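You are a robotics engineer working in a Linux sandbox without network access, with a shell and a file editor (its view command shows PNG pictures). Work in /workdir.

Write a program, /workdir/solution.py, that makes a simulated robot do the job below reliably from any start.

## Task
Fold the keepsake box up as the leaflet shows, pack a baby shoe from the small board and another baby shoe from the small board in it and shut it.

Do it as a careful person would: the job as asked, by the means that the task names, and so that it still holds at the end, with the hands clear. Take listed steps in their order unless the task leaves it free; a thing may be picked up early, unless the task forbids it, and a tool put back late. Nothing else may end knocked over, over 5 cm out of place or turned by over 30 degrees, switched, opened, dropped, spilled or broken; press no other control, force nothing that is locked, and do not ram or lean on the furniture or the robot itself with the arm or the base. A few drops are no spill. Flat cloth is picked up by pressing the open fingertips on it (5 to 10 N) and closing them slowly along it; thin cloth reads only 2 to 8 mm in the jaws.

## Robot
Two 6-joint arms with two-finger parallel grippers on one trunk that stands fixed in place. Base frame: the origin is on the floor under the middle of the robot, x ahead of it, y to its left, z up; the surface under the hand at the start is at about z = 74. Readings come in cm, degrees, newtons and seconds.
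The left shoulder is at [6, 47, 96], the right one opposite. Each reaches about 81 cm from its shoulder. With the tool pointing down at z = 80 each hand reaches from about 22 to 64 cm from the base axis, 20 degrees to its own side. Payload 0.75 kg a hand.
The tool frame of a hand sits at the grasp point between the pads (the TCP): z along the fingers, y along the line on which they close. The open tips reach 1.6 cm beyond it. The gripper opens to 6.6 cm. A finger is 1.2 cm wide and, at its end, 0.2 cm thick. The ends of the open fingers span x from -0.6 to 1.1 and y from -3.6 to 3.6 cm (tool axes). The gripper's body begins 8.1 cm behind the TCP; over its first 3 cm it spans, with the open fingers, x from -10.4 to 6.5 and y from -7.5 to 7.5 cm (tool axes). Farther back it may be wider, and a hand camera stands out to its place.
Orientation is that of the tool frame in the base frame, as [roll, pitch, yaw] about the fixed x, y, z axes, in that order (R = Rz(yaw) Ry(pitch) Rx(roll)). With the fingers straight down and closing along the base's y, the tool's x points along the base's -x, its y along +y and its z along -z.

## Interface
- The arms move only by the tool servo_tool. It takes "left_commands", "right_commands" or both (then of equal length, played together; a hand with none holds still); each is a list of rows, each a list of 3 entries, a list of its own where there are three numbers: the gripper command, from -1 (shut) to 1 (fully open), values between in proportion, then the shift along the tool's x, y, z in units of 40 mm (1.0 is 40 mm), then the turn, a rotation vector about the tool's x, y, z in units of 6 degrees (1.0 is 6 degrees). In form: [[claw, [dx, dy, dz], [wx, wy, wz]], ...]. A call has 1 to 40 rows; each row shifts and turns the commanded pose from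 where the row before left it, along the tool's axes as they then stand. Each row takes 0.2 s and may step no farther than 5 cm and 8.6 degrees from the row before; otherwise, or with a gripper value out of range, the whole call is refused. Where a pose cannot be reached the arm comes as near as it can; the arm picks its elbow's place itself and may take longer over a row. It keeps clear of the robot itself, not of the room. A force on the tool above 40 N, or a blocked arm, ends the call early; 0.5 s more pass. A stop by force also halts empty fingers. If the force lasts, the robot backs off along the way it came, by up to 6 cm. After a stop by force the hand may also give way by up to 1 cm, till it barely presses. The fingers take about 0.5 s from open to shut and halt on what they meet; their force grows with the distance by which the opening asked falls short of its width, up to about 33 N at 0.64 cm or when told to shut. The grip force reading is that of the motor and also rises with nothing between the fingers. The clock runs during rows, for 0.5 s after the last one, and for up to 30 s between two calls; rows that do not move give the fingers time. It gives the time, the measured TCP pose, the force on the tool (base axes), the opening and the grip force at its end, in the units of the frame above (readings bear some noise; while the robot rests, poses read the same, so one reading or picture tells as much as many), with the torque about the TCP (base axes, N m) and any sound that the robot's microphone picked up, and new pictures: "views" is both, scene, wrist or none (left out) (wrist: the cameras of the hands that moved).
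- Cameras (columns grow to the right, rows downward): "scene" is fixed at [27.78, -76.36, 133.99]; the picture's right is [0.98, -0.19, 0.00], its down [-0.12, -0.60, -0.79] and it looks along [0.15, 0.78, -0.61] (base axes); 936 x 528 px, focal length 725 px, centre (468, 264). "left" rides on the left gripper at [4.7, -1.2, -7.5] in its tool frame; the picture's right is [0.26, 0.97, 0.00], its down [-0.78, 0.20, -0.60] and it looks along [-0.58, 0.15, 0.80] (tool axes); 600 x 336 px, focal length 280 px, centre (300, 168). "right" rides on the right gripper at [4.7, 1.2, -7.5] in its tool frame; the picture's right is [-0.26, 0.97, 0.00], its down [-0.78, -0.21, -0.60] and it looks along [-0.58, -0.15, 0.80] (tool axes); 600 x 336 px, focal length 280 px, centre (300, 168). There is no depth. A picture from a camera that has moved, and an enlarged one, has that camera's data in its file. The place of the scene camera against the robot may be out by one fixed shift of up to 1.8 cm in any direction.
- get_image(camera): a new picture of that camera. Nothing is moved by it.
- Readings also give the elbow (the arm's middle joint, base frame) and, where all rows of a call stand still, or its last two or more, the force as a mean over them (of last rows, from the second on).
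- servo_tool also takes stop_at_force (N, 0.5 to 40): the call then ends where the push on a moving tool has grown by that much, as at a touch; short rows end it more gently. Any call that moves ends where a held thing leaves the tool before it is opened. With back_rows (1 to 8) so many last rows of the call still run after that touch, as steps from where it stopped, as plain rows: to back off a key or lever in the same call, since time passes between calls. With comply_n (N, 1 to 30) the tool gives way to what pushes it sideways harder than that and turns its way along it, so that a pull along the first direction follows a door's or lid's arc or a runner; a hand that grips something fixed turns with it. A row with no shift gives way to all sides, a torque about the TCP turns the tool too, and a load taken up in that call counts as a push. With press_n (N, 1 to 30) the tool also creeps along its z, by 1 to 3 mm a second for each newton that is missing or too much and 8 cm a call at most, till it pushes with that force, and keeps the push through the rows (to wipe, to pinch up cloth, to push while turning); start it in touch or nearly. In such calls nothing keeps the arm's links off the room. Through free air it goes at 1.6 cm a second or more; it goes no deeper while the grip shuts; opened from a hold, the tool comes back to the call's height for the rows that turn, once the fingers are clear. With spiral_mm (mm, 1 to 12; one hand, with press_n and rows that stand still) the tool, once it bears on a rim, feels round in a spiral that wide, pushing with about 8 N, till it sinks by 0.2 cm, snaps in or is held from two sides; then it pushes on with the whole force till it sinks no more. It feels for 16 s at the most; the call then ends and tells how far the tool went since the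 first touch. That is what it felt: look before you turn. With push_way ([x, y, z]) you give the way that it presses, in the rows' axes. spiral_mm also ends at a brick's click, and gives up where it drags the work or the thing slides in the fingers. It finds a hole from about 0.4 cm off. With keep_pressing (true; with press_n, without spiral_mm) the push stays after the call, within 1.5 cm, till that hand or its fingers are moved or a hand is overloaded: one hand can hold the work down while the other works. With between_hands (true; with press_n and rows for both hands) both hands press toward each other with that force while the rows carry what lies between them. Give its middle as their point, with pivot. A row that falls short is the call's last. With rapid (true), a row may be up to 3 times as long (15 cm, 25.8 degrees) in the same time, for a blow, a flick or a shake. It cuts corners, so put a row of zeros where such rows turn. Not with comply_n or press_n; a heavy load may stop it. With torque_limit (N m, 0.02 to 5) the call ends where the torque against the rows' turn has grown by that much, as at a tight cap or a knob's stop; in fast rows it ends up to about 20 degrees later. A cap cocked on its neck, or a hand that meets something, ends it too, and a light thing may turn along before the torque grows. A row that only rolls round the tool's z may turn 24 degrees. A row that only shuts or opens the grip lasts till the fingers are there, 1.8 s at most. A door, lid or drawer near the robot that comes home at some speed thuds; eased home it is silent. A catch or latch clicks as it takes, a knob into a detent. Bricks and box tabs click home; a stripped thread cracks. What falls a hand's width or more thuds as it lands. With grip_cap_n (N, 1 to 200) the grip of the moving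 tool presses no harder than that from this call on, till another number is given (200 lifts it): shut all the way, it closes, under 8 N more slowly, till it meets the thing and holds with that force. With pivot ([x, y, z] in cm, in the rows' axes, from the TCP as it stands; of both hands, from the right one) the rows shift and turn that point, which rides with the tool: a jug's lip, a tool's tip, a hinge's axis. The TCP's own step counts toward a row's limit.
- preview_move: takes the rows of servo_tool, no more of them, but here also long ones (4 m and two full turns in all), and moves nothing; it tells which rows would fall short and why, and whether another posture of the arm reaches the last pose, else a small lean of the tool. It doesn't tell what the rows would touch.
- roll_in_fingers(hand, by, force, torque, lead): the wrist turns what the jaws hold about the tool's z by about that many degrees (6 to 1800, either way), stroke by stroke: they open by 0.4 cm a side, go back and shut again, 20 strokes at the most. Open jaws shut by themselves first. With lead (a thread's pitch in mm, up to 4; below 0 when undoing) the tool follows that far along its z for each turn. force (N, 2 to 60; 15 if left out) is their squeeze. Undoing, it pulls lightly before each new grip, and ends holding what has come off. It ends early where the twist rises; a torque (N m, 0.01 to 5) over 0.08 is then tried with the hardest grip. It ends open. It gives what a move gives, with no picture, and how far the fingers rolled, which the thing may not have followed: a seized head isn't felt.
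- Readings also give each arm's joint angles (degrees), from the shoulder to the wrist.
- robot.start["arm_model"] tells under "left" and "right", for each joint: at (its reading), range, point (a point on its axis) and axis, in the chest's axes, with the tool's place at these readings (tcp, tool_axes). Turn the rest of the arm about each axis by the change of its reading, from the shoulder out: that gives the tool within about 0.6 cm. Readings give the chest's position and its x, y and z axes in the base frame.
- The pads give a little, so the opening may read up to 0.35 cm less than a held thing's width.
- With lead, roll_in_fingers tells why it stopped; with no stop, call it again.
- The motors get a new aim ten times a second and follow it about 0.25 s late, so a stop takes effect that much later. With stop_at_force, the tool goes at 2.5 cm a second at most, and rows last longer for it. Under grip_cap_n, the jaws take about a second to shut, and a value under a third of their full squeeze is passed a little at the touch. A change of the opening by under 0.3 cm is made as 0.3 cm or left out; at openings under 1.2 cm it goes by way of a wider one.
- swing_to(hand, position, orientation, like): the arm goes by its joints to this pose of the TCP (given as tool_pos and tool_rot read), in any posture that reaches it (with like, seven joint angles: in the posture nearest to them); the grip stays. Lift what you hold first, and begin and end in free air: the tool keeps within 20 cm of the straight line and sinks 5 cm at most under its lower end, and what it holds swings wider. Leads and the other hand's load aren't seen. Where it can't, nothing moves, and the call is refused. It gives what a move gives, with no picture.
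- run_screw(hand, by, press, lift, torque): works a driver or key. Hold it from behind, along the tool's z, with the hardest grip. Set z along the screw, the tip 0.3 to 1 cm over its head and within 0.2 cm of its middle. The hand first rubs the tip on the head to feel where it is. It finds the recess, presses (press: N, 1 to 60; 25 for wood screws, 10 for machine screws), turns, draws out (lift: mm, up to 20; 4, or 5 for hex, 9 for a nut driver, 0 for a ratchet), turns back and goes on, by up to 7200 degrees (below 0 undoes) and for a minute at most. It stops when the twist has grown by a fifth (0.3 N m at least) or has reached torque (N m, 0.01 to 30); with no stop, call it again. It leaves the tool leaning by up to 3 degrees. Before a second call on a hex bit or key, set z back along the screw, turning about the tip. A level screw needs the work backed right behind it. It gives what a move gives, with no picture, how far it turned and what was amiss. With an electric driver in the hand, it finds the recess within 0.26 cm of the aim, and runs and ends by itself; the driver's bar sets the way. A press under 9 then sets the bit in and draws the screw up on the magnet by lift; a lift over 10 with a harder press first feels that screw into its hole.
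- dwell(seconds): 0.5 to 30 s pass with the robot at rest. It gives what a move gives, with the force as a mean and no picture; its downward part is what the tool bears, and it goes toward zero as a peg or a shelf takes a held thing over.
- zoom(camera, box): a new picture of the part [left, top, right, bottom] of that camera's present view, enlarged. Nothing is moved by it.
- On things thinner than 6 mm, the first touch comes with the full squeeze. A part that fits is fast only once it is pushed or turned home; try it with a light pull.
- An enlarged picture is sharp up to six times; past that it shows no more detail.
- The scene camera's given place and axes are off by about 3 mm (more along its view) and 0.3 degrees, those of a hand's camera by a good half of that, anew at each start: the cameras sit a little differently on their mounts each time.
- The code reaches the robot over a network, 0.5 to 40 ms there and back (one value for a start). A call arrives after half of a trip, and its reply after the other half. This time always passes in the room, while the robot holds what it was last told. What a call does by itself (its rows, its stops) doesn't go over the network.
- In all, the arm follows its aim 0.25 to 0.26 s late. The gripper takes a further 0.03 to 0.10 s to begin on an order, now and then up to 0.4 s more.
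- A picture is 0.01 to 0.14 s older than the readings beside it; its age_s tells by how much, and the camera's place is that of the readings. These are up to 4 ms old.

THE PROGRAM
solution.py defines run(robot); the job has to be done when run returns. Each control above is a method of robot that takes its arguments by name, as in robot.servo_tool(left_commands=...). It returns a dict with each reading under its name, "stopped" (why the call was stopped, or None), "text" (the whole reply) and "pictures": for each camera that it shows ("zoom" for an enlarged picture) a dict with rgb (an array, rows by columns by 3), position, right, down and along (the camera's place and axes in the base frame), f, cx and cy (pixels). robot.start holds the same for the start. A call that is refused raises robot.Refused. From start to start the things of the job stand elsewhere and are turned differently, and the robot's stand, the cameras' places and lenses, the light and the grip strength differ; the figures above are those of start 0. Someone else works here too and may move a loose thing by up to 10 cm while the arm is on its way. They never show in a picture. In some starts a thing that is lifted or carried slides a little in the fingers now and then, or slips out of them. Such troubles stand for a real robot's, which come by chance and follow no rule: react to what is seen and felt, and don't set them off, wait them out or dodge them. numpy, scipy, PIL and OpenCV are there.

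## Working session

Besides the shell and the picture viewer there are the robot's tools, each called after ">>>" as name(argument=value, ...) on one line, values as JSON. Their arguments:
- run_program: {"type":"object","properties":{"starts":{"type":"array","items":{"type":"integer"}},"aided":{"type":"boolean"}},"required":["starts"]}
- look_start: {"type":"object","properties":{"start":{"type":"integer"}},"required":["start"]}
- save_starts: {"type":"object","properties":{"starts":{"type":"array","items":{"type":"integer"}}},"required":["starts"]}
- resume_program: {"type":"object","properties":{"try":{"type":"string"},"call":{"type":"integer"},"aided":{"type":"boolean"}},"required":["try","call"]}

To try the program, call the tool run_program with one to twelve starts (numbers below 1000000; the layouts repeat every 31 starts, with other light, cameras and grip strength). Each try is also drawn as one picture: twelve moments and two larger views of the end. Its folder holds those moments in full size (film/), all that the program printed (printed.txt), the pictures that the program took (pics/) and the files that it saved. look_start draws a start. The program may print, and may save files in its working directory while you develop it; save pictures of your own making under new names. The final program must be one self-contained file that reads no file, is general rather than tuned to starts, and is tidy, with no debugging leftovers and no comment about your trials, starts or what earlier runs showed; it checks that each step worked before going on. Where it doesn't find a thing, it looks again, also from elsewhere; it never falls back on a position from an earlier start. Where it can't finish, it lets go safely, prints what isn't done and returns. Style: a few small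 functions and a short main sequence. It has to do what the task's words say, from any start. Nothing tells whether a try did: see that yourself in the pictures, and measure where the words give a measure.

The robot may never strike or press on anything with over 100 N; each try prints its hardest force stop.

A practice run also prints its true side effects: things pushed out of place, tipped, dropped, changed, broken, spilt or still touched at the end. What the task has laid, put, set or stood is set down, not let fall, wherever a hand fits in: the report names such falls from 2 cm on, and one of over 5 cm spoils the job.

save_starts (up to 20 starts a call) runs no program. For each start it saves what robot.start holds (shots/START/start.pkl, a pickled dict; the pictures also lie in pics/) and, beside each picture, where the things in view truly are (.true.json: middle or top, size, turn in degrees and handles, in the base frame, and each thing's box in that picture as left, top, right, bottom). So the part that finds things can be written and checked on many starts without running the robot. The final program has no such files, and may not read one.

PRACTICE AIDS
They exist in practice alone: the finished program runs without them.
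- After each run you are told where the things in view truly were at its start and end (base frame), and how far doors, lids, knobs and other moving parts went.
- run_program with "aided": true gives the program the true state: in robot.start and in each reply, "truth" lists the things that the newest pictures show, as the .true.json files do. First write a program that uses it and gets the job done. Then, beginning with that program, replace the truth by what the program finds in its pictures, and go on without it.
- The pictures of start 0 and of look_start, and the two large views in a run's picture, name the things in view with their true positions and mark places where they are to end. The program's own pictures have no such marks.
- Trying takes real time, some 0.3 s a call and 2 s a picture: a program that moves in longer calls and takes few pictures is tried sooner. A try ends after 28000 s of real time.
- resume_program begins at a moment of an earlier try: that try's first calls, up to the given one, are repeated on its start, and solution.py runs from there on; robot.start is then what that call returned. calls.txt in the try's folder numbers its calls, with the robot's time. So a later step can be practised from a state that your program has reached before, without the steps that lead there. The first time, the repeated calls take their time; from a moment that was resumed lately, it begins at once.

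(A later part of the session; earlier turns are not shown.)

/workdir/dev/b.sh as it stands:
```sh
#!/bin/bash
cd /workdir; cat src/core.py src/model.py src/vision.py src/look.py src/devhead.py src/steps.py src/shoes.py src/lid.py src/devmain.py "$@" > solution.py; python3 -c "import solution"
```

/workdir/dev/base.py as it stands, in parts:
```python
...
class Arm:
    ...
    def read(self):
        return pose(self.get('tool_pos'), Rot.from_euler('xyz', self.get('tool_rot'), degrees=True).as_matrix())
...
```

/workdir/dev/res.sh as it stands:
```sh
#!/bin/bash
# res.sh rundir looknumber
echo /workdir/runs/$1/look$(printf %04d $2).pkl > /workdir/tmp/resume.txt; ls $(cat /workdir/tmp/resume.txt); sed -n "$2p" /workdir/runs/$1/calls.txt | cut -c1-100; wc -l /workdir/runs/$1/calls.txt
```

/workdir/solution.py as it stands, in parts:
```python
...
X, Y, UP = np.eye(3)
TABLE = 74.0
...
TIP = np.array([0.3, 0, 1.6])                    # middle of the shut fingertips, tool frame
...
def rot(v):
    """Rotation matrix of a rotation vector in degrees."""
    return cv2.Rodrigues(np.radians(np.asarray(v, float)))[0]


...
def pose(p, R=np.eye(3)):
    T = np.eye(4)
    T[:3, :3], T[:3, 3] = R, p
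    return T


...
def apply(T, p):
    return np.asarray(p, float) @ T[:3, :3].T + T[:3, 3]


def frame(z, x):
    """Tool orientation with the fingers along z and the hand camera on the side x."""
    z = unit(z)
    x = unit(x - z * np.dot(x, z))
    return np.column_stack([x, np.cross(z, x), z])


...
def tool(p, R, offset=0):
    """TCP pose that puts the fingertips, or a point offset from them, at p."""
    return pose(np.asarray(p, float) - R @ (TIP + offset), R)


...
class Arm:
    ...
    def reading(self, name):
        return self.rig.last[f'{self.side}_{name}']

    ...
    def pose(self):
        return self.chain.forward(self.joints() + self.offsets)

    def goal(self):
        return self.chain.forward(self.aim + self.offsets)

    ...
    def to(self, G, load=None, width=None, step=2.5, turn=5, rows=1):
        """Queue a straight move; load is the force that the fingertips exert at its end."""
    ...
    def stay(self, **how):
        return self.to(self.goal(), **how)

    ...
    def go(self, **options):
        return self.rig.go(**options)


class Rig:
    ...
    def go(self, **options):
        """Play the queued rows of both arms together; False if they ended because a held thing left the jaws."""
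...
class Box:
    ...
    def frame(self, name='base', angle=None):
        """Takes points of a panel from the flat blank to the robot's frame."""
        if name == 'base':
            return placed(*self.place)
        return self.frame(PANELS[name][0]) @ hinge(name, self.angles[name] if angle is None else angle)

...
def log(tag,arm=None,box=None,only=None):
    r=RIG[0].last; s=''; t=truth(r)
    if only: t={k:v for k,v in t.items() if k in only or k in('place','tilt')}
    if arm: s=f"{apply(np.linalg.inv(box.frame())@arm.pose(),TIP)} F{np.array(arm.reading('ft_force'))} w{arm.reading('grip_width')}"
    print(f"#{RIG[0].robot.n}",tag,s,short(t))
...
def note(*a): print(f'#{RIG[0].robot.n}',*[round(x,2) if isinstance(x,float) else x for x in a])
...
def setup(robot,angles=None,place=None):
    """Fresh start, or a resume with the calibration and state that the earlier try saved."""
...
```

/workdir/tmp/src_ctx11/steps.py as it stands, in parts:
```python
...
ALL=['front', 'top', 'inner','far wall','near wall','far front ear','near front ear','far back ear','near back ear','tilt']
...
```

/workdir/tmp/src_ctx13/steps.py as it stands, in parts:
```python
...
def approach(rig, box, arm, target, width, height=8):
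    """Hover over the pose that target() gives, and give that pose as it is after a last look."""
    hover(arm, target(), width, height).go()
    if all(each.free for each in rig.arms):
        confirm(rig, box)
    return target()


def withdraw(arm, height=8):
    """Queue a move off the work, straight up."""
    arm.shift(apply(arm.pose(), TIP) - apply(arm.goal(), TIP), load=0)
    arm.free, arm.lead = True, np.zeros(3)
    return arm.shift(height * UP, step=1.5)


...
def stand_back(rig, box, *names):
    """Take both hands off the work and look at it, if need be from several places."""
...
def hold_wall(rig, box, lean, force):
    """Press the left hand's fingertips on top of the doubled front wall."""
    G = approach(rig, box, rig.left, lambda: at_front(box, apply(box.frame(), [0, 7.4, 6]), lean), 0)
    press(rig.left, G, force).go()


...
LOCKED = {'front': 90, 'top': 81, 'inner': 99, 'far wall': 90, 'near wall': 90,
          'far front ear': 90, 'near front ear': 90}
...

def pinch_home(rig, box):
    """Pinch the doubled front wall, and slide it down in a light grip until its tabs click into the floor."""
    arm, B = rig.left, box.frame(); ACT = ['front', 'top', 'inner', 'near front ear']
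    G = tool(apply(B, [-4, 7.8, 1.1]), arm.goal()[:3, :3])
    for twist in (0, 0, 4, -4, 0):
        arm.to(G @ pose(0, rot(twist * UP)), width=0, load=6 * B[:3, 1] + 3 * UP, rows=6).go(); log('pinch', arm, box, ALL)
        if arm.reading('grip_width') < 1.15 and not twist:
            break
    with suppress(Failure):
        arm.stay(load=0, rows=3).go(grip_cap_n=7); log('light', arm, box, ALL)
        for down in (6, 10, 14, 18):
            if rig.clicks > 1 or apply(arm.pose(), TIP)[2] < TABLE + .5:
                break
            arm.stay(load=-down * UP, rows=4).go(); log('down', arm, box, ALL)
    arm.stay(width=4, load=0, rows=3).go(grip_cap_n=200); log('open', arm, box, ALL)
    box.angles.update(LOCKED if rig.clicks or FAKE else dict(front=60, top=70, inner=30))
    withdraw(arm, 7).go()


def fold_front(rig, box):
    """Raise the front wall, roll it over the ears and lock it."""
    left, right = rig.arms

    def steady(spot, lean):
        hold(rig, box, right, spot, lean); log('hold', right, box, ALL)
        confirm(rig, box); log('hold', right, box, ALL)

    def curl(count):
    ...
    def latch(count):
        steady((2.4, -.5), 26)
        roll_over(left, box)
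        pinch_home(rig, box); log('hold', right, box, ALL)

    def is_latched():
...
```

```bash
cd /workdir && tail -n 3 runs/098_start127/log.txt | cut -c1-200; sed -n 222,240p runs/098_start145/log.txt | cut -c1-200; echo; for f in $(ls -d runs/0[6-9]*/log.txt); do if grep -q " pinch .*inner" $f; then echo "$f $(grep -c 'left the tool' $f) | $(grep ' roll\[90.  *97' $f | head -1 | sed 's/.*lead\[[^]]*\] //' | grep -o '^\[[^]]*\]\|w[0-9.]\+ \|inner=[0-9]*\|top=[0-9]*' | tr '\n' ' ') | $(grep ' pinch .*inner' $f | head -1 | grep -o ' \[[^]]*\] F\| w[0-9.]\+ \|inner=[0-9]*\|top=[0-9]*' | tr '\n' ' ') | $(grep ' open .*inner' $f | head -1 | grep -o 'inner=[0-9]*\|top=[0-9]*' | tr '\n' ' ') seats $(grep -c ' seat ' $f) $(grep 'SOUND.*click' $f | head -2 | cut -c7-30| tr '\n' ' ')"; fi; done | tail -n 70; sed -n '/^def blank_panels/,/^def rim/p' src/model.py; sed -n '/^def hold(/,/^def drag/p' src/steps.py
```

```text
#442 seat [-0.1  7.3  6.1] F[ 1.8 -3.9 32.4] w0.0 tilt=1 top=71 inner=106 front=90 nfe=90 ffe=90 nw=90 fw=90 nbe=91 fbe=90 [34.9, -9.0, 0.0]
#447 look stand_back [204, 222] [35.3 -9.3 -0.1] moved [ 0.  -0.3  0.1] err [ 0.4 -0.3 -0.1] !top:81(70) !inner:99(107)
Not done: fold the box, pack the shoes, shut the box (the tabs of the front wall have not clicked).
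#377 roll[90.  92.7 30.  18.7  1. ] lead[0.4 0.1 0.5] [-4.   5.9  3.3] F[-2.2  3.1  4.5] w4.8 nfe=90 inner=17 top=98 front=90 fw=90 fbe=91 nw=90 ffe=90 nbe=90 [35.8, -8.5, -1.0]
#378 roll[90.  95.  40.  18.8  1. ] lead[0.3 0.1 0.4] [-3.9  6.3  2.4] F[-0.3  0.   5.9] w4.13 nfe=90 inner=32 top=98 front=90 fw=90 fbe=91 nw=90 ffe=90 nbe=90 [35.8, -8.5, -1.0]
#379 roll[90.  95.7 46.7 18.9  1. ] lead[0.3 0.1 0.5] [-4.   6.5  1.8] F[-1.2  2.3  3.8] w3.74 nfe=90 inner=43 front=90 top=98 fw=90 fbe=91 nw=90 ffe=90 nbe=90 [35.8, -8.5, -1.0]
#380 roll[90.  96.3 53.3 19.1  1. ] lead[ 0.4 -0.   0.7] [-4.   6.9  1.3] F[-0.8  1.4  2.6] w3.47 nfe=90 inner=52 front=90 top=98 fw=90 fbe=91 nw=90 ffe=90 nbe=90 [35.8, -8.5, -1.0]
#381 roll[90.  97.  60.  19.2  1. ] lead[ 0.4 -0.1  0.9] [-4.   7.1  0.9] F[-1.4  1.2  2. ] w3.0 nfe=90 inner=59 front=90 top=98 fw=90 fbe=91 nw=90 ffe=90 nbe=90 [35.8, -8.5, -1.0]
#382 pinch [-4.   7.9  1.2] F[-0.9 -4.7  2.8] w0.86 nfe=90 inner=110 front=90 top=70 fw=90 fbe=91 nw=90 ffe=90 nbe=90 [35.8, -8.5, -1.0]
#383 light [-4.   7.9  1.2] F[-3.7  7.7  6.6] w0.86 nfe=90 inner=110 front=90 top=70 fw=90 fbe=91 nw=90 ffe=90 nbe=90 [35.8, -8.6, -1.0]
#384 down [-4.   7.9  1.2] F[ 0.   1.5 16.5] w0.86 nfe=90 inner=109 front=90 top=71 fw=90 fbe=91 nw=90 ffe=90 nbe=90 [35.8, -8.6, -1.0]
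#385 down [-4.   7.9  1.2] F[-1.3  2.9 17.6] w0.86 nfe=90 inner=107 front=90 top=73 fw=90 fbe=91 nw=90 ffe=90 nbe=90 [35.8, -8.6, -1.0]
#386 down [-4.   7.9  1.1] F[-0.2  2.  21.3] w0.86 nfe=90 inner=101 front=90 top=79 fw=90 fbe=91 nw=90 ffe=90 nbe=90 [35.8, -8.6, -1.0]
SOUND 387 heard: click, click
#387 down [-4.   7.9  1. ] F[-1.2  2.7 23.8] w0.86 nfe=90 inner=100 front=90 top=80 fw=90 fbe=91 nw=90 ffe=90 nbe=90 [35.8, -8.6, -1.0]
#388 open [-3.9  7.9  0.8] F[ 1.  -0.7 -1.3] w3.98 nfe=90 front=90 inner=99 top=80 fw=90 fbe=91 nw=90 ffe=90 nbe=90 [35.8, -8.6, -1.0]
#389 hold [ 2.2 -0.8  0.7] F[-0.7  1.  17.9] w0.0 top=80 fw=90 nfe=90 fbe=91 inner=99 front=90 nbe=90 ffe=90 nw=90 [35.8, -8.6, -1.0]
#394 look stand_back [201, 231] [35.5 -8.9 -0.7] moved [-0.1 -0.2 -0.1] err [-0.3 -0.3  0.3] front:90>87(90) top:81>62(80) inner:99>91(99) !near back ear:84(90)
#394 STAGE front
#394 carry right 8.15 44.74 [35.5 -8.9 -0.7] [34.2 -1.  -0.3]
#398 look approach [165, 65] [35.5 -8.9 -0.6] moved [0.1 0.  0. ] err [-0.3 -0.3  0.4] !near back ear:84(90)
#405 look stand_back [201, 222] [34.7 -1.2 -0.7] moved [ 0.4 -0.2 -0.4] err [-0.1 -0.3  0.3] !near back ear:84(90)

runs/068_start1/log.txt 3 | [-4.1  7.1  0.7] w3.0  inner=60 top=98  |  [-3.3  8.6  1. ] F  w0.86  inner=109 top=71  | inner=100 top=80  seats 0 697 heard: click, click 
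runs/068_start2/log.txt 1 | [-4.2  7.1  0.8] w2.94  inner=60 top=98  |  [-3.6  8.4  1. ] F  w0.82  inner=110 top=70  | inner=103 top=76  seats 0 754 heard: click, click 
runs/068_start22/log.txt 1 | [-4.1  7.1  0.8] w3.08  inner=61 top=97  |  [-3.3  8.6  0.9] F  w0.86  inner=109 top=71  | inner=98 top=81  seats 0 404 heard: click, click 
runs/068_start3/log.txt 1 | [-4.2  7.1  0.9] w2.85  inner=60 top=98  |  [-3.3  8.5  1.2] F  w0.85  inner=110 top=70  | inner=98 top=81  seats 0 356 heard: click, click 
runs/068_start30/log.txt 1 | [-4.2  7.   1. ] w2.84  inner=60 top=98  |  [-3.4  8.3  1.2] F  w0.82  inner=110 top=70  | inner=99 top=80  seats 0 373 heard: click, click 
runs/068_start9/log.txt 9 | [-4.2  7.1  0.9] w3.04  inner=108 top=49  |  [-3.5  8.5  0.8] F  w0.84  inner=121 top=58  | inner=98 top=45  seats 0 
runs/073_start9/log.txt 2 | [-3.9  7.   0.7] w3.04  inner=61 top=97  |  [-3.7  8.2  0.8] F  w0.84  inner=110 top=70  | inner=103 top=76  seats 1 403 heard: click, click 
runs/074_start0/log.txt 0 | [-4.   7.1  1. ] w2.85  inner=60 top=98  |  [-4.   8.   1.3] F  w0.84  inner=110 top=71  | inner=100 top=79  seats 1 412 heard: click, click 
runs/074_start10/log.txt 0 | [-4.   6.9  1.1] w3.07  inner=60 top=98  |  [-4.   7.8  1.4] F  w0.85  inner=109 top=71  | inner=98 top=81  seats 0 371 heard: click, click 
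runs/074_start11/log.txt 2 | [-4.1  7.   0.9] w3.01  inner=60 top=98  |  [-3.4  8.4  0.9] F  w0.84  inner=110 top=71  | inner=99 top=80  seats 0 382 heard: click, click 
runs/074_start12/log.txt 1 | [-4.1  6.8  1.2] w2.87  inner=60 top=98  |  [-3.4  8.   1.4] F  w0.83  inner=110 top=70  | inner=99 top=80  seats 0 383 heard: click, click 
runs/074_start14/log.txt 3 | [-4.1  7.   0.8] w2.99  inner=59 top=98  |  [-3.6  8.4  0.8] F  w0.86  inner=110 top=70  | inner=98 top=81  seats 0 386 heard: click, click 
runs/074_start15/log.txt 1 | [-4.2  7.   1. ] w3.01  inner=59 top=98  |  [-3.6  8.2  1.1] F  w0.84  inner=110 top=70  | inner=103 top=76  seats 1 377 heard: click, click 
runs/074_start16/log.txt 0 | [-4.   7.1  1. ] w2.99  inner=60 top=98  |  [-4.   8.   1.3] F  w0.85  inner=109 top=71  | inner=98 top=81  seats 0 397 heard: click, click 
runs/074_start4/log.txt 6 | [-4.2  7.   0.7] w2.96  inner=60 top=98  |  [-3.3  8.6  0.8] F  w0.85  inner=102 top=78  | inner=99 top=80  seats 0 373 heard: click, click 
runs/074_start5/log.txt 1 | [-4.1  6.9  1. ] w2.9  inner=60 top=98  |  [-3.3  8.5  1.2] F  w0.87  inner=109 top=71  | inner=98 top=81  seats 0 366 heard: click, click 
runs/074_start6/log.txt 2 | [-4.2  7.2  0.4] w3.17  inner=59 top=97  |  [-3.8  8.3  0.8] F  w0.86  inner=109 top=71  | inner=102 top=77  seats 1 392 heard: click, click 
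runs/074_start7/log.txt 1 | [-4.  7.  1.] w2.84  inner=60 top=98  |  [-3.5  8.2  1.2] F  w0.82  inner=109 top=71  | inner=99 top=81  seats 0 384 heard: click, click 
runs/074_start8/log.txt 1 | [-4.  7.  1.] w2.99  inner=60 top=98  |  [-4.   7.9  1.3] F  w0.83  inner=110 top=70  | inner=102 top=77  seats 1 393 heard: click, click 
runs/077_start1/log.txt 2 | [-4.   7.2  0.7] w2.96  inner=60 top=98  |  [-3.3  8.7  1. ] F  w0.86  inner=109 top=71  | inner=99 top=80  seats 0 382 heard: click, click 
runs/077_start11/log.txt 1 | [-4.2  7.   1.1] w2.88  inner=60 top=98  |  [-3.4  8.3  1.2] F  w0.85  inner=109 top=71  | inner=98 top=81  seats 0 370 heard: click, click 
runs/077_start13/log.txt 1 | [-4.2  7.   0.9] w3.04  inner=60 top=98  |  [-3.3  8.5  0.9] F  w0.86  inner=110 top=70  | inner=99 top=80  seats 0 397 heard: click, click 
runs/077_start17/log.txt 2 | [-4.   7.2  0.8] w3.14  inner=60 top=97  |  [-2.9  8.8  1. ] F  w0.86  inner=110 top=71  | inner=99 top=80  seats 0 425 heard: click, click 
runs/077_start18/log.txt 2 | [-4.1  7.1  0.7] w3.08  inner=61 top=97  |  [-3.2  8.6  0.9] F  w0.84  inner=109 top=71  | inner=99 top=80  seats 1 393 heard: click, click 
runs/077_start19/log.txt 2 | [-4.1  7.1  1. ] w2.88  inner=60 top=98  |  [-3.5  8.3  1.1] F  w0.81  inner=109 top=71  | inner=99 top=81  seats 0 397 heard: click, click 
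runs/077_start2/log.txt 2 | [-4.2  7.1  0.7] w3.04  inner=60 top=98  |  [-3.3  8.5  0.8] F  w0.86  inner=109 top=71  | inner=98 top=81  seats 0 420 heard: click, click 
runs/077_start20/log.txt 2 | [-4.3  7.1  0.8] w2.98  inner=60 top=98  |  [-3.7  8.3  1. ] F  w0.87  inner=110 top=70  | inner=97 top=82  seats 0 371 heard: click, click 
runs/077_start21/log.txt 2 | [-4.1  7.1  0.7] w2.83  inner=60 top=98  |  [-3.4  8.5  1.1] F  w0.84  inner=109 top=71  | inner=99 top=80  seats 0 402 heard: click, click 
runs/077_start23/log.txt 2 | [-3.9  7.2  0.8] w2.91  inner=60 top=98  |  [-3.3  8.6  1. ] F  w0.83  inner=110 top=70  | inner=99 top=80  seats 0 375 heard: click, click 
runs/077_start3/log.txt 1 | [-4.   7.1  1.1] w2.88  inner=59 top=98  |  [-4.   7.8  1.3] F  w1.4  inner=101 top=72  | inner=99 top=80  seats 0 382 heard: click, click 
runs/078_start1/log.txt 3 | [-4.1  7.1  0.7] w3.02  inner=60 top=98  |  [-3.5  8.1  1. ] F  w0.98  inner=109 top=69  | inner=98 top=81  seats 0 380 heard: click, click 
runs/078_start2/log.txt 2 | [-4.1  7.2  0.9] w3.0  inner=59 top=98  |  [-3.3  8.6  1.1] F  w0.82  inner=109 top=71  | inner=102 top=77  seats 1 440 heard: click, click 
runs/078_start22/log.txt 1 | [-4.1  7.   1.1] w2.84  inner=60 top=98  |  [-3.5  8.2  1.2] F  w0.84  inner=110 top=70  | inner=98 top=81  seats 0 386 heard: click, click 
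runs/078_start24/log.txt 0 | [-4.1  6.8  1.3] w3.0  inner=61 top=98  |  [-4.   7.6  1.6] F  w0.84  inner=110 top=70  | inner=98 top=82  seats 0 372 heard: click, click 
runs/078_start25/log.txt 2 | [-4.3  7.1  0.8] w3.01  inner=60 top=98  |  [-3.4  8.6  1. ] F  w0.83  inner=110 top=71  | inner=99 top=80  seats 0 381 heard: click, click 
runs/078_start26/log.txt 2 | [-3.9  7.3  0.7] w3.02  inner=60 top=98  |  [-3.6  8.4  1. ] F  w0.88  inner=109 top=71  | inner=99 top=80  seats 1 398 heard: click, click 
runs/078_start27/log.txt 1 | [-4.1  7.1  0.8] w3.01  inner=60 top=98  |  [-3.2  8.5  0.9] F  w0.87  inner=109 top=71  | inner=98 top=81  seats 0 411 heard: click, click 
runs/078_start28/log.txt 1 | [-4.1  7.2  0.7] w3.05  inner=60 top=97  |  [-3.5  8.6  0.9] F  w0.89  inner=109 top=71  | inner=98 top=81  seats 0 446 heard: click, click 
runs/078_start29/log.txt 2 | [-4.   7.1  1. ] w3.07  inner=60 top=98  |  [-3.4  8.5  1.1] F  w0.84  inner=103 top=78  | inner=99 top=80  seats 0 377 heard: click, click 
runs/078_start30/log.txt 3 | [-3.9  7.1  0.8] w2.92  inner=60 top=98  |  [-3.3  8.5  0.9] F  w0.86  inner=109 top=71  | inner=99 top=80  seats 0 383 heard: click, click 
runs/078_start4/log.txt 2 | [-4.2  7.1  0.7] w2.96  inner=60 top=98  |  [-3.6  8.5  0.7] F  w0.85  inner=109 top=71  | inner=99 top=80  seats 0 376 heard: click, click 
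runs/078_start9/log.txt 3 | [-4.1  7.3  0.8] w2.92  inner=67 top=93  |  [-3.8  8.2  0.9] F  w0.86  inner=110 top=70  | inner=101 top=78  seats 1 419 heard: click, click 
runs/086_start104/log.txt 0 | [-4.1  6.8  1.2] w3.07  inner=62 top=97  |  [-4.1  7.6  1.5] F  w0.84  inner=109 top=71  | inner=98 top=81  seats 0 409 heard: click, click 
runs/086_start105/log.txt 3 | [-4.3  7.1  0.8] w3.04  inner=68 top=92  |  [-3.6  8.4  0.9] F  w0.86  inner=110 top=71  | inner=103 top=76  seats 1 394 heard: click, click 
runs/086_start507/log.txt 3 | [-4.1  7.4  0.7] w3.02  inner=61 top=97  |  [-3.5  8.6  0.8] F  w0.86  inner=110 top=70  | inner=102 top=77  seats 1 393 heard: click, click 
runs/086_start515/log.txt 2 | [-4.3  7.1  0.7] w3.01  inner=60 top=98  |  [-3.2  8.7  0.9] F  w0.86  inner=109 top=71  | inner=99 top=80  seats 0 376 heard: click, click 
runs/086_start521/log.txt 1 | [-4.2  7.   1. ] w2.86  inner=60 top=98  |  [-3.3  8.4  1.2] F  w0.82  inner=110 top=70  | inner=98 top=81  seats 0 365 heard: click, click 
runs/086_start531/log.txt 1 | [-4.2  7.   1. ] w3.01  inner=58 top=97  |  [-3.5  8.5  1.2] F  w0.84  inner=110 top=70  | inner=103 top=76  seats 1 394 heard: click, click 
runs/086_start535/log.txt 2 | [-3.9  7.1  0.8] w2.98  inner=60 top=98  |  [-3.7  8.4  1. ] F  w0.82  inner=109 top=71  | inner=99 top=81  seats 0 367 heard: click, click 
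runs/086_start540/log.txt 3 | [-3.9  7.1  0.9] w2.97  inner=60 top=98  |  [-3.3  8.6  1. ] F  w0.82  inner=109 top=71  | inner=98 top=81  seats 0 405 heard: click, click 
runs/086_start541/log.txt 2 | [-4.2  7.2  0.8] w3.02  inner=60 top=97  |  [-3.7  8.4  0.9] F  w0.85  inner=110 top=70  | inner=98 top=81  seats 0 524 heard: click, click 
runs/086_start545/log.txt 1 | [-3.7  7.2  1. ] w2.92  inner=59 top=98  |  [-3.3  8.4  1.3] F  w0.86  inner=110 top=70  | inner=99 top=80  seats 0 362 heard: click, click 
runs/086_start551/log.txt 2 | [-3.8  7.1  0.9] w2.9  inner=60 top=98  |  [-3.5  8.4  1.1] F  w0.84  inner=110 top=70  | inner=100 top=79  seats 1 381 heard: click, click 
runs/086_start573/log.txt 3 | [-4.1  7.1  0.8] w3.1  inner=60 top=97  |  [-3.8  8.4  0.6] F  w0.87  inner=109 top=71  | inner=102 top=77  seats 1 378 heard: click, click 
runs/089_start104/log.txt 0 | [-4.   6.9  1.2] w3.07  inner=60 top=98  |  [-4.   7.8  1.4] F  w0.84  inner=109 top=71  | inner=98 top=81  seats 0 379 heard: click, click 
runs/089_start573/log.txt 2 | [-4.3  7.1  1. ] w3.13  inner=59 top=97  |  [-3.5  8.1  1.3] F  w1.42  inner=101 top=72  | inner=99 top=80  seats 0 368 heard: click, click 
runs/090_start502/log.txt 0 | [-4.   7.2  0.9] w3.06  inner=60 top=98  |  [-3.9  7.7  1.2] F  w1.37  inner=102 top=71  | inner=98 top=81  seats 0 442 heard: click, click 
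runs/090_start509/log.txt 1 | [-4.   7.   0.9] w3.05  inner=60 top=98  |  [-4.   7.7  1.2] F  w1.3  inner=104 top=71  | inner=99 top=80  seats 0 477 heard: click, click 
runs/092_start114/log.txt 2 | [-4.3  7.2  0.3] w3.02  inner=60 top=98  |  [-3.8  8.4  0.6] F  w0.84  inner=109 top=71  | inner=102 top=77  seats 1 412 heard: click, click 
runs/095_start114/log.txt 2 | [-4.2  7.2  0.8] w2.94  inner=60 top=98  |  [-3.4  8.8  1. ] F  w0.87  inner=109 top=71  | inner=98 top=81  seats 0 415 heard: click, click 
runs/098_start127/log.txt 2 | [-3.7  7.3  0.6] w2.92  inner=60 top=98  |  [-3.3  8.6  0.9] F  w0.82  inner=110 top=70  | inner=109 top=70  seats 8 
runs/098_start145/log.txt 0 | [-4.   7.1  0.9] w3.0  inner=59 top=98  |  [-4.   7.9  1.2] F  w0.86  inner=110 top=70  | inner=99 top=80  seats 0 387 heard: click, click 
def blank_panels():
    """Each panel's parent, a point of its crease, the way out from the crease, and its outline."""
    panels = {
        'base': (None, None, None, mirrored([(8.15, 8.15), (8.15, -8.15)])),
        'front': ('base', (0, 8.15), Y, mirrored([(8.28, 13.66), (8.28, 8.15)])),
        'top': ('front', (0, 13.66), Y, mirrored([(7.9, 14.34), (7.9, 13.66)])),
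        'inner': ('top', (0, 14.34), Y, mirrored([(7.57, 19.78), (7.9, 14.34)])),
        'back': ('base', (0, -8.15), -Y, mirrored([(8.28, -8.15), (8.28, -13.66)])),
        'lid': ('back', (0, -13.66), -Y, mirrored([(7.8, -13.66), (7.8, -28.97)])),
        'flap': ('lid', (0, -28.97), -Y, mirrored([(7.4, -28.97), (6.1, -33.5)])),
    }
    wing = [(7.8, -14.2), (9, -14.4), (10.3, -15.7), (11.5, -17.3), (12.45, -19.2), (12.45, -26.3), (7.8, -28.1)]
    ear = [(8.48, 7.8), (8.48, 13.75), (12.4, 13.75), (13.45, 11.9), (13.45, 7.8)]
    for side, s in (('far', 1), ('near', -1)):
        wall = [(8.15, 7.8), (13.65, 7.8), (13.65, -7.8), (8.15, -7.8)]
        panels[f'{side} wall'] = ('base', (s * 8.15, 0), s * X, [(s * x, y) for x, y in wall])
        panels[f'{side} wing'] = ('lid', (s * 7.8, -22.75), s * X, [(s * x, y) for x, y in wing])
        for end, e in (('front', 1), ('back', -1)):
            outline = [(s * x, e * y) for x, y in ear]
            panels[f'{side} {end} ear'] = (f'{side} wall', (s * 11, e * 7.8), e * Y, outline)
    return panels


def rim(outline):
def hold(rig, box, arm, spot, lean=None, force=13):
    """Press the shut fingertips on a spot of the flat card; with a lean, they leave room for the other hand."""
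    def target():
        B = box.frame()
        p, side = apply(B, [*spot, CARD]), arm.sign * B[:3, 1]
        return touching(arm, p) if lean is None else tool(p, leaning(side, lean, -side))
    press(arm, approach(rig, box, arm, target, 0), force).go()


def at_front(box, p, lean, offset=0):
    """Pose of the left hand that reaches the point p from the front of the box."""
    outward = box.frame()[:3, 1]
    return tool(p, leaning(outward, lean, -outward), offset)


def hold_wall(rig, box, lean, force):
    """Press the left hand's fingertips on top of the doubled front wall."""
    G = approach(rig, box, rig.left, lambda: at_front(box, apply(box.frame(), [0, 7.4, 6]), lean), 0)
    press(rig.left, G, force).go()


def drag(rig, box, place):
```

```bash
cd /workdir && ls runs/098_start127/pics | grep png | tail -n 48 | tr '\n' ' '; python3 - <<'E'
import glob,cv2,numpy as np
fs=sorted(glob.glob('/workdir/runs/098_start127/pics/*.png'))
sel=fs[-4:]
ims=[cv2.resize(cv2.imread(f),None,fx=1.5,fy=1.5,interpolation=cv2.INTER_CUBIC) for f in sel]
cv2.imwrite('/workdir/tmp/a.png',np.vstack([np.hstack(ims[:2]),np.hstack(ims[2:])]))
E
```

```text
304_left.png 305_right.png 309_left.png 310_right.png 316_left.png 317_right.png 320_left.png 321_right.png 325_left.png 376_left.png 377_right.png 380_left.png 381_right.png 384_left.png 412_left.png 413_right.png 416_left.png 417_right.png 423_left.png 424_right.png 427_left.png 428_right.png 433_left.png 434_right.png 438_left.png 439_right.png 444_left.png 445_right.png 448_left.png 449_right.png 454_left.png 455_right.png 459_left.png 460_right.png 465_left.png 466_right.png 469_left.png 470_right.png 475_left.png 476_right.png 480_left.png 481_right.png 486_left.png 487_right.png 490_left.png 491_right.png 496_left.png 497_right.png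 
```

View /workdir/tmp/a.png

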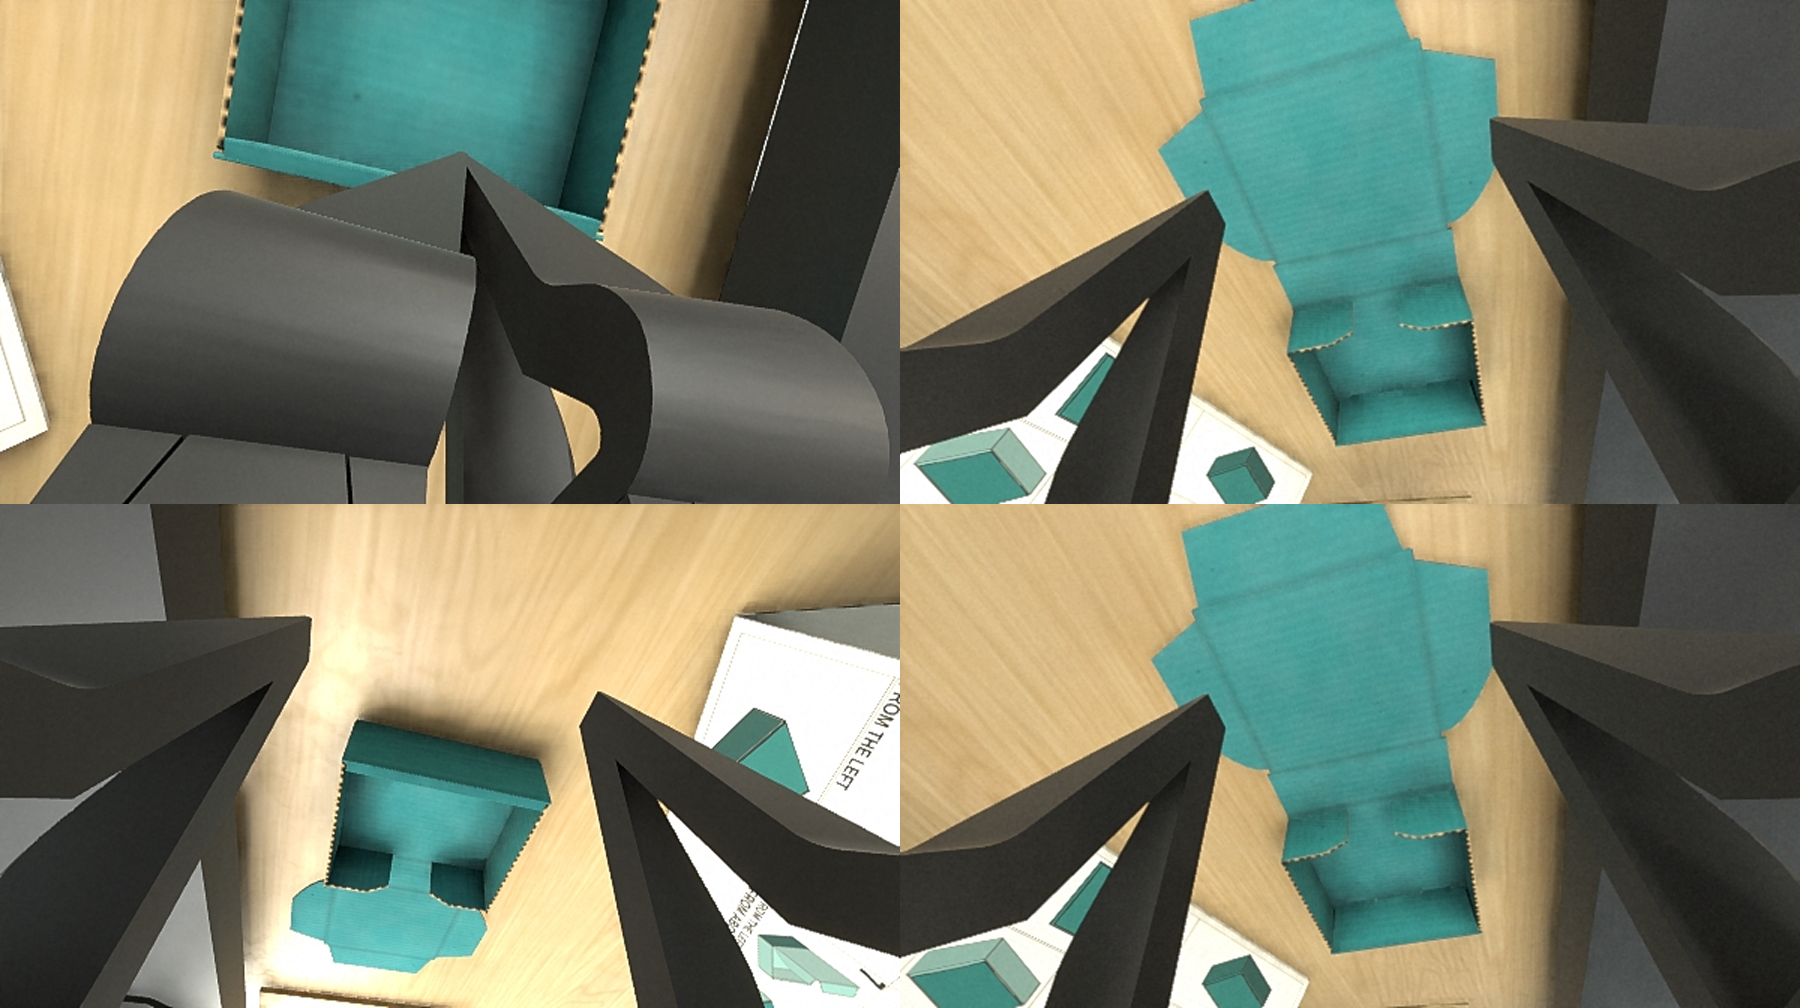

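```bash
cd /workdir && sed -n '/^def hover/,/^def hold(/p' solution.py | cut -c1-170; cp src/steps.py tmp/steps_ctx14.py; python3 - <<'E'
p='src/steps.py'; s=open(p).read()
a=s.index('def pinch_home'); b=s.index('def fold_front')
s=s[:a]+'''def pinch_home(rig, box, along, most):
    """Pinch the doubled front wall, and slide it down in a light grip until its tabs click into the floor."""
    arm, B = rig.left, box.frame(); ACT = ['front', 'top', 'inner', 'near front ear']
    G = tool(apply(B, [along, 7.8, 1.1]), arm.goal()[:3, :3])
    for twist in (0, 0, 4, -4, 0):
        arm.to(G @ pose(0, rot(twist * UP)), width=0, load=6 * B[:3, 1] + 3 * UP, rows=6).go(); log('pinch', arm, box, ALL)
        if arm.reading('grip_width') < 1.15 and not twist:
            break
    with suppress(Failure):
        arm.stay(load=0, rows=3).go(grip_cap_n=7); log('light', arm, box, ALL); note(arm.reading('grasp_force'))
        for down in range(6, most + 1, 4):
            if rig.clicks > 1 or apply(arm.pose(), TIP)[2] < TABLE + .5:
                break
            arm.stay(load=-down * UP, rows=4).go(); log('down', arm, box, ALL); note(arm.reading('grasp_force'))
    arm.stay(width=4, load=0, rows=3).go(grip_cap_n=200); log('open', arm, box, ALL)
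    withdraw(arm, 7).go()


def straddle(rig, box, along):
    """Bring the left hand's fingers down on both sides of the doubled front wall."""
    def target():
        B = box.frame()
        return tool(apply(B, [along, 7.4, 1.5]), rot(-10 * B[:3, 1]) @ frame(-UP, -B[:3, 0]))
    rig.left.to(approach(rig, box, rig.left, target, 4), step=1.5).go(); log('astride', rig.left, box, ALL)
    rig.left.free = False


'''+s[b:]
s=s.replace("""        pinch_home(rig, box); log('hold', right, box, ALL)
""","""        pinch_home(rig, box, -4, 18); log('hold', right, box, ALL)
        box.angles.update(LOCKED if rig.clicks or FAKE else dict(front=60, top=70, inner=30))
""")
open(p,'w').write(s)
E
cat > tmp/m.py <<'E'


def run(robot):
    rig, box = setup(robot)
    box.angles.update(LOCKED); box.locked.update(LOCKED)
    for along, most in ((-4, 26), (0, 26), (4, 26)):
        straddle(rig, box, along)
        pinch_home(rig, box, along, most)
        stand_back(rig, box)
        if rig.clicks: break
        hold_wall(rig, box, 30, 15); log('seat', rig.left, box, ALL)
        stand_back(rig, box)
        if rig.clicks: break
E
bash dev/b.sh tmp/m.py; bash dev/res.sh 098_start127 377
```

```text
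def hover(arm, G, width, height=8):
    """Queue a move to a place above the pose G."""
    return arm.swing(pose(height * UP) @ G, width)


def approach(rig, box, arm, target, width, height=8):
    """Hover over the pose that target() gives, and give that pose as it is after a last look."""
    hover(arm, target(), width, height).go()
    if all(each.free for each in rig.arms):
        confirm(rig, box)
    return target()


def withdraw(arm, height=8):
    """Queue a move off the work, straight up."""
    arm.shift(apply(arm.pose(), TIP) - apply(arm.goal(), TIP), load=0)
    arm.free, arm.lead = True, np.zeros(3)
    return arm.shift(height * UP, step=1.5)


def let_go(rig):
    """Drop the moves that are queued; the hands that are at work ease off and open."""
    for arm in rig.arms:
        arm.reset()
    for arm in rig.arms:
        if not arm.free:
            with suppress(Failure):
                arm.shift(UP, width=max(arm.width, 3), rows=4).go()


def part_hands(rig):
    """Lift the hands, one at a time, away from the work, the trunk and each other."""
    let_go(rig)
    for arm in rig.arms:
        with suppress(Failure):
            rise = np.clip(TABLE + 21 - arm.pose()[2, 3], 0, 8)
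            withdraw(arm, rise).shift([np.clip(32 - arm.pose()[0, 3], 0, 4), 4 * arm.sign, rise]).go()
        arm.reset()


def stand_back(rig, box, *names):
    """Take both hands off the work and look at it, if need be from several places."""
    for aside in (0, 5 * UP + 4 * X, 5 * UP - 4 * X, 0):
        try:
            for arm in rig.arms:
                park(arm if arm.free else withdraw(arm), box, aside)
            rig.go()
            return look(rig, box, *names)
        except Failure as trouble:
            note('TROUBLE in stand_back', trouble)
            part_hands(rig)
            search(box, hand_views(rig), [box.place + [x, y, 0] for x in (-10, 0, 10) for y in (-10, 0, 10)])
    raise Failure('the box was not found again')


def press(arm, G, force):
    """Queue a gentle landing at the pose G that ends with the given push."""
    arm.free = False
    arm.to(pose(1.5 * UP) @ G, load=0, step=2).to(pose(.1 * UP) @ G, step=.5)
    return arm.stay(load=-force * UP, rows=3)


def touching(arm, p):
    """Pose of the shut fingertips at p, leaning toward the shoulder as far as the reach demands."""
    home = (arm.chain.points[1] - p) * [1, 1, 0]
    return tool(p, leaning(home, np.interp(np.linalg.norm(home), [46, 54, 64], [0, 20, 31]), home))


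def hold(rig, box, arm, spot, lean=None, force=13):
/workdir/runs/098_start127/look0377.pkl
377 694.4 s get_image
449 /workdir/runs/098_start127/calls.txt
```

>>> resume_program(try="098_start127", call=377, aided=true)

```text
start 127: the program ran to its end; ended at 715 s after 15 calls; force stops 0; side effects: none; picture: runs/099_start127/film.png
truly, at the start (base frame, cm): keepsake box middle [32.7, 6.4, 74.1], turned -179.0 degrees; baby shoe middle [50.8, 30.1, 76.2], turned 80.0 degrees; keepsake box inside top [32.7, 6.2, 74.3], turned -179.0 degrees; baby shoe middle [36.9, 32.0, 76.2], turned 85.0 degrees; keepsake box back wall middle [32.9, -4.5, 74.1], turned to -0.0 degrees (shut 90.0, open 0.0); keepsake box right side middle [21.8, 6.2, 74.1], turned to -0.0 degrees (shut 90.0, open 0.0); keepsake box right back ear middle [22.0, -4.5, 74.1], turned to 0.0 degrees (shut 90.0, open 0.0); small board middle [43.8, 31.0, 74.2], turned 82.0 degrees; keepsake box left side middle [43.7, 6.6, 74.1], turned to -0.0 degrees (shut 90.0, open 0.0); keepsake box left back ear middle [43.8, -4.2, 74.1], turned to 0.0 degrees (shut 90.0, open 0.0); keepsake box front wall middle [32.6, 17.3, 74.1], turned to -0.0 degrees (shut 90.0, open 0.0); keepsake box lid middle [33.1, -14.9, 74.1], turned to 0.0 degrees (shut 90.0, open 0.0); keepsake box right front ear middle [21.7, 17.0, 74.1], turned to -0.0 degrees (shut 90.0, open 0.0); keepsake box right lid wing middle [23.3, -15.4, 74.1], turned to 0.0 degrees (shut 90.0, open 0.0); keepsake box wall top middle [32.5, 20.4, 74.1], turned to -0.0 degrees (shut 90.0, open 0.0); keepsake box inner wall middle [32.4, 23.5, 74.1], turned to -0.0 degrees (shut 90.0, open 0.0)
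truly, at the end (base frame, cm): keepsake box middle [34.7, -8.7, 74.2], turned 180.0 degrees; baby shoe middle [50.8, 30.1, 76.2], turned 80.0 degrees; keepsake box inside top [34.7, -8.8, 74.3], turned 180.0 degrees; baby shoe middle [36.9, 32.0, 76.2], turned 85.0 degrees; keepsake box lid flap middle [34.6, -39.9, 74.2], turned to 0.2 degrees (shut 90.0, open 0.0); keepsake box wall top middle [34.7, -0.8, 79.7], turned to 80.8 degrees (shut 90.0, open 0.0); keepsake box lid middle [34.7, -30.0, 74.1], turned to 0.0 degrees (shut 90.0, open 0.0); keepsake box right lid wing middle [24.8, -30.3, 74.2], turned to 0.3 degrees (shut 90.0, open 0.0); keepsake box right front ear middle [29.5, -0.8, 76.9], turned to 89.6 degrees (shut 90.0, open 0.0); keepsake box front wall middle [34.7, -0.5, 76.9], turned to 89.6 degrees (shut 90.0, open 0.0); keepsake box inner wall middle [34.7, -1.2, 77.0], turned to 98.4 degrees (shut 90.0, open 0.0); keepsake box left lid wing middle [44.5, -30.3, 74.2], turned to 0.2 degrees (shut 90.0, open 0.0); keepsake box back wall middle [34.7, -19.6, 74.2], turned to -0.0 degrees (shut 90.0, open 0.0); keepsake box right back ear middle [29.4, -16.5, 76.9], turned to 90.7 degrees (shut 90.0, open 0.0); small board middle [43.8, 31.0, 74.2], turned 82.0 degrees; keepsake box right side middle [26.5, -8.7, 76.9], turned to 89.9 degrees (shut 90.0, open 0.0)
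truly, parts that move: keepsake box back wall turns from 90 (shut) to 0 (open) degrees: -0 at the start, -0.5 to 0.6 on the way, -0 at the end; keepsake box right side turns from 90 (shut) to 0 (open) degrees: -0 at the start, -0 to 155.2 on the way, 89.9 at the end; keepsake box right back ear turns from 90 (shut) to 0 (open) degrees: 0 at the start, -57.7 to 154.6 on the way, 90.7 at the end; keepsake box left side turns from 90 (shut) to 0 (open) degrees: -0 at the start, -0 to 156 on the way, 90 at the end; keepsake box left back ear turns from 90 (shut) to 0 (open) degrees: 0 at the start, -63.8 to 152.6 on the way, 89.5 at the end; keepsake box front wall turns from 90 (shut) to 0 (open) degrees: -0 at the start, -2.2 to 90.5 on the way, 89.6 at the end; keepsake box lid turns from 90 (shut) to 0 (open) degrees: 0 at the start, -0.2 to 0.3 on the way, 0 at the end; keepsake box right front ear turns from 90 (shut) to 0 (open) degrees: -0 at the start, -57.7 to 153.7 on the way, 89.6 at the end
```

```bash
cd /workdir; d=$(ls -d runs/* | sort | tail -1); echo $d; cut -c1-200 $d/log.txt
```

```text
runs/099_start127
#381 look approach [28, 210] [35.3 -9.2 -0.2] moved [-0.1  0.2 -0.1] err [ 0.4 -0.2 -0.2] !top:81(70) !inner:99(108)
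#382 astride [-4.1  7.4  1.4] F[-0.5  1.3  0.4] w4.0 nfe=90 inner=108 front=90 top=70 nw=90 ffe=90 fw=90 nbe=91 fbe=90 [34.9, -9.0, 0.0]
#383 pinch [-3.3  8.2  1.7] F[ 1.9 -4.8  0. ] w0.82 nfe=90 inner=110 front=90 top=71 ffe=90 nw=90 fw=90 nbe=91 fbe=90 [35.1, -8.6, 0.0]
#384 light [-3.6  7.7  1.6] F[-1.3  5.   2.2] w0.89 nfe=90 inner=109 front=90 top=71 ffe=90 nw=90 fw=90 nbe=91 fbe=90 [34.7, -9.0, 0.0]
#384 8.4
#385 down [-3.6  7.7  1.5] F[ 0.3 -0.4 11.3] w0.89 nfe=90 inner=102 front=90 top=79 ffe=90 nw=90 fw=90 nbe=91 fbe=90 [34.8, -9.1, 0.0]
#385 9.0
SOUND 386 heard: click, click
#386 down [-3.6  7.7  1.5] F[ 3.3 -1.5 12.6] w0.92 nfe=90 inner=100 front=90 top=80 ffe=90 nw=90 fw=90 nbe=91 fbe=90 [34.7, -9.1, 0.0]
#386 9.3
#387 open [-3.8  7.6  1.5] F[ 0.4 -0.8 -1.5] w3.98 nfe=90 inner=98 front=90 top=81 nw=90 ffe=90 fw=90 nbe=91 fbe=90 [34.7, -8.7, 0.0]
#392 look stand_back [196, 216] [35.1 -9.  -0.2] moved [-0.2  0.2  0.1] err [ 0.4 -0.3 -0.2]
```

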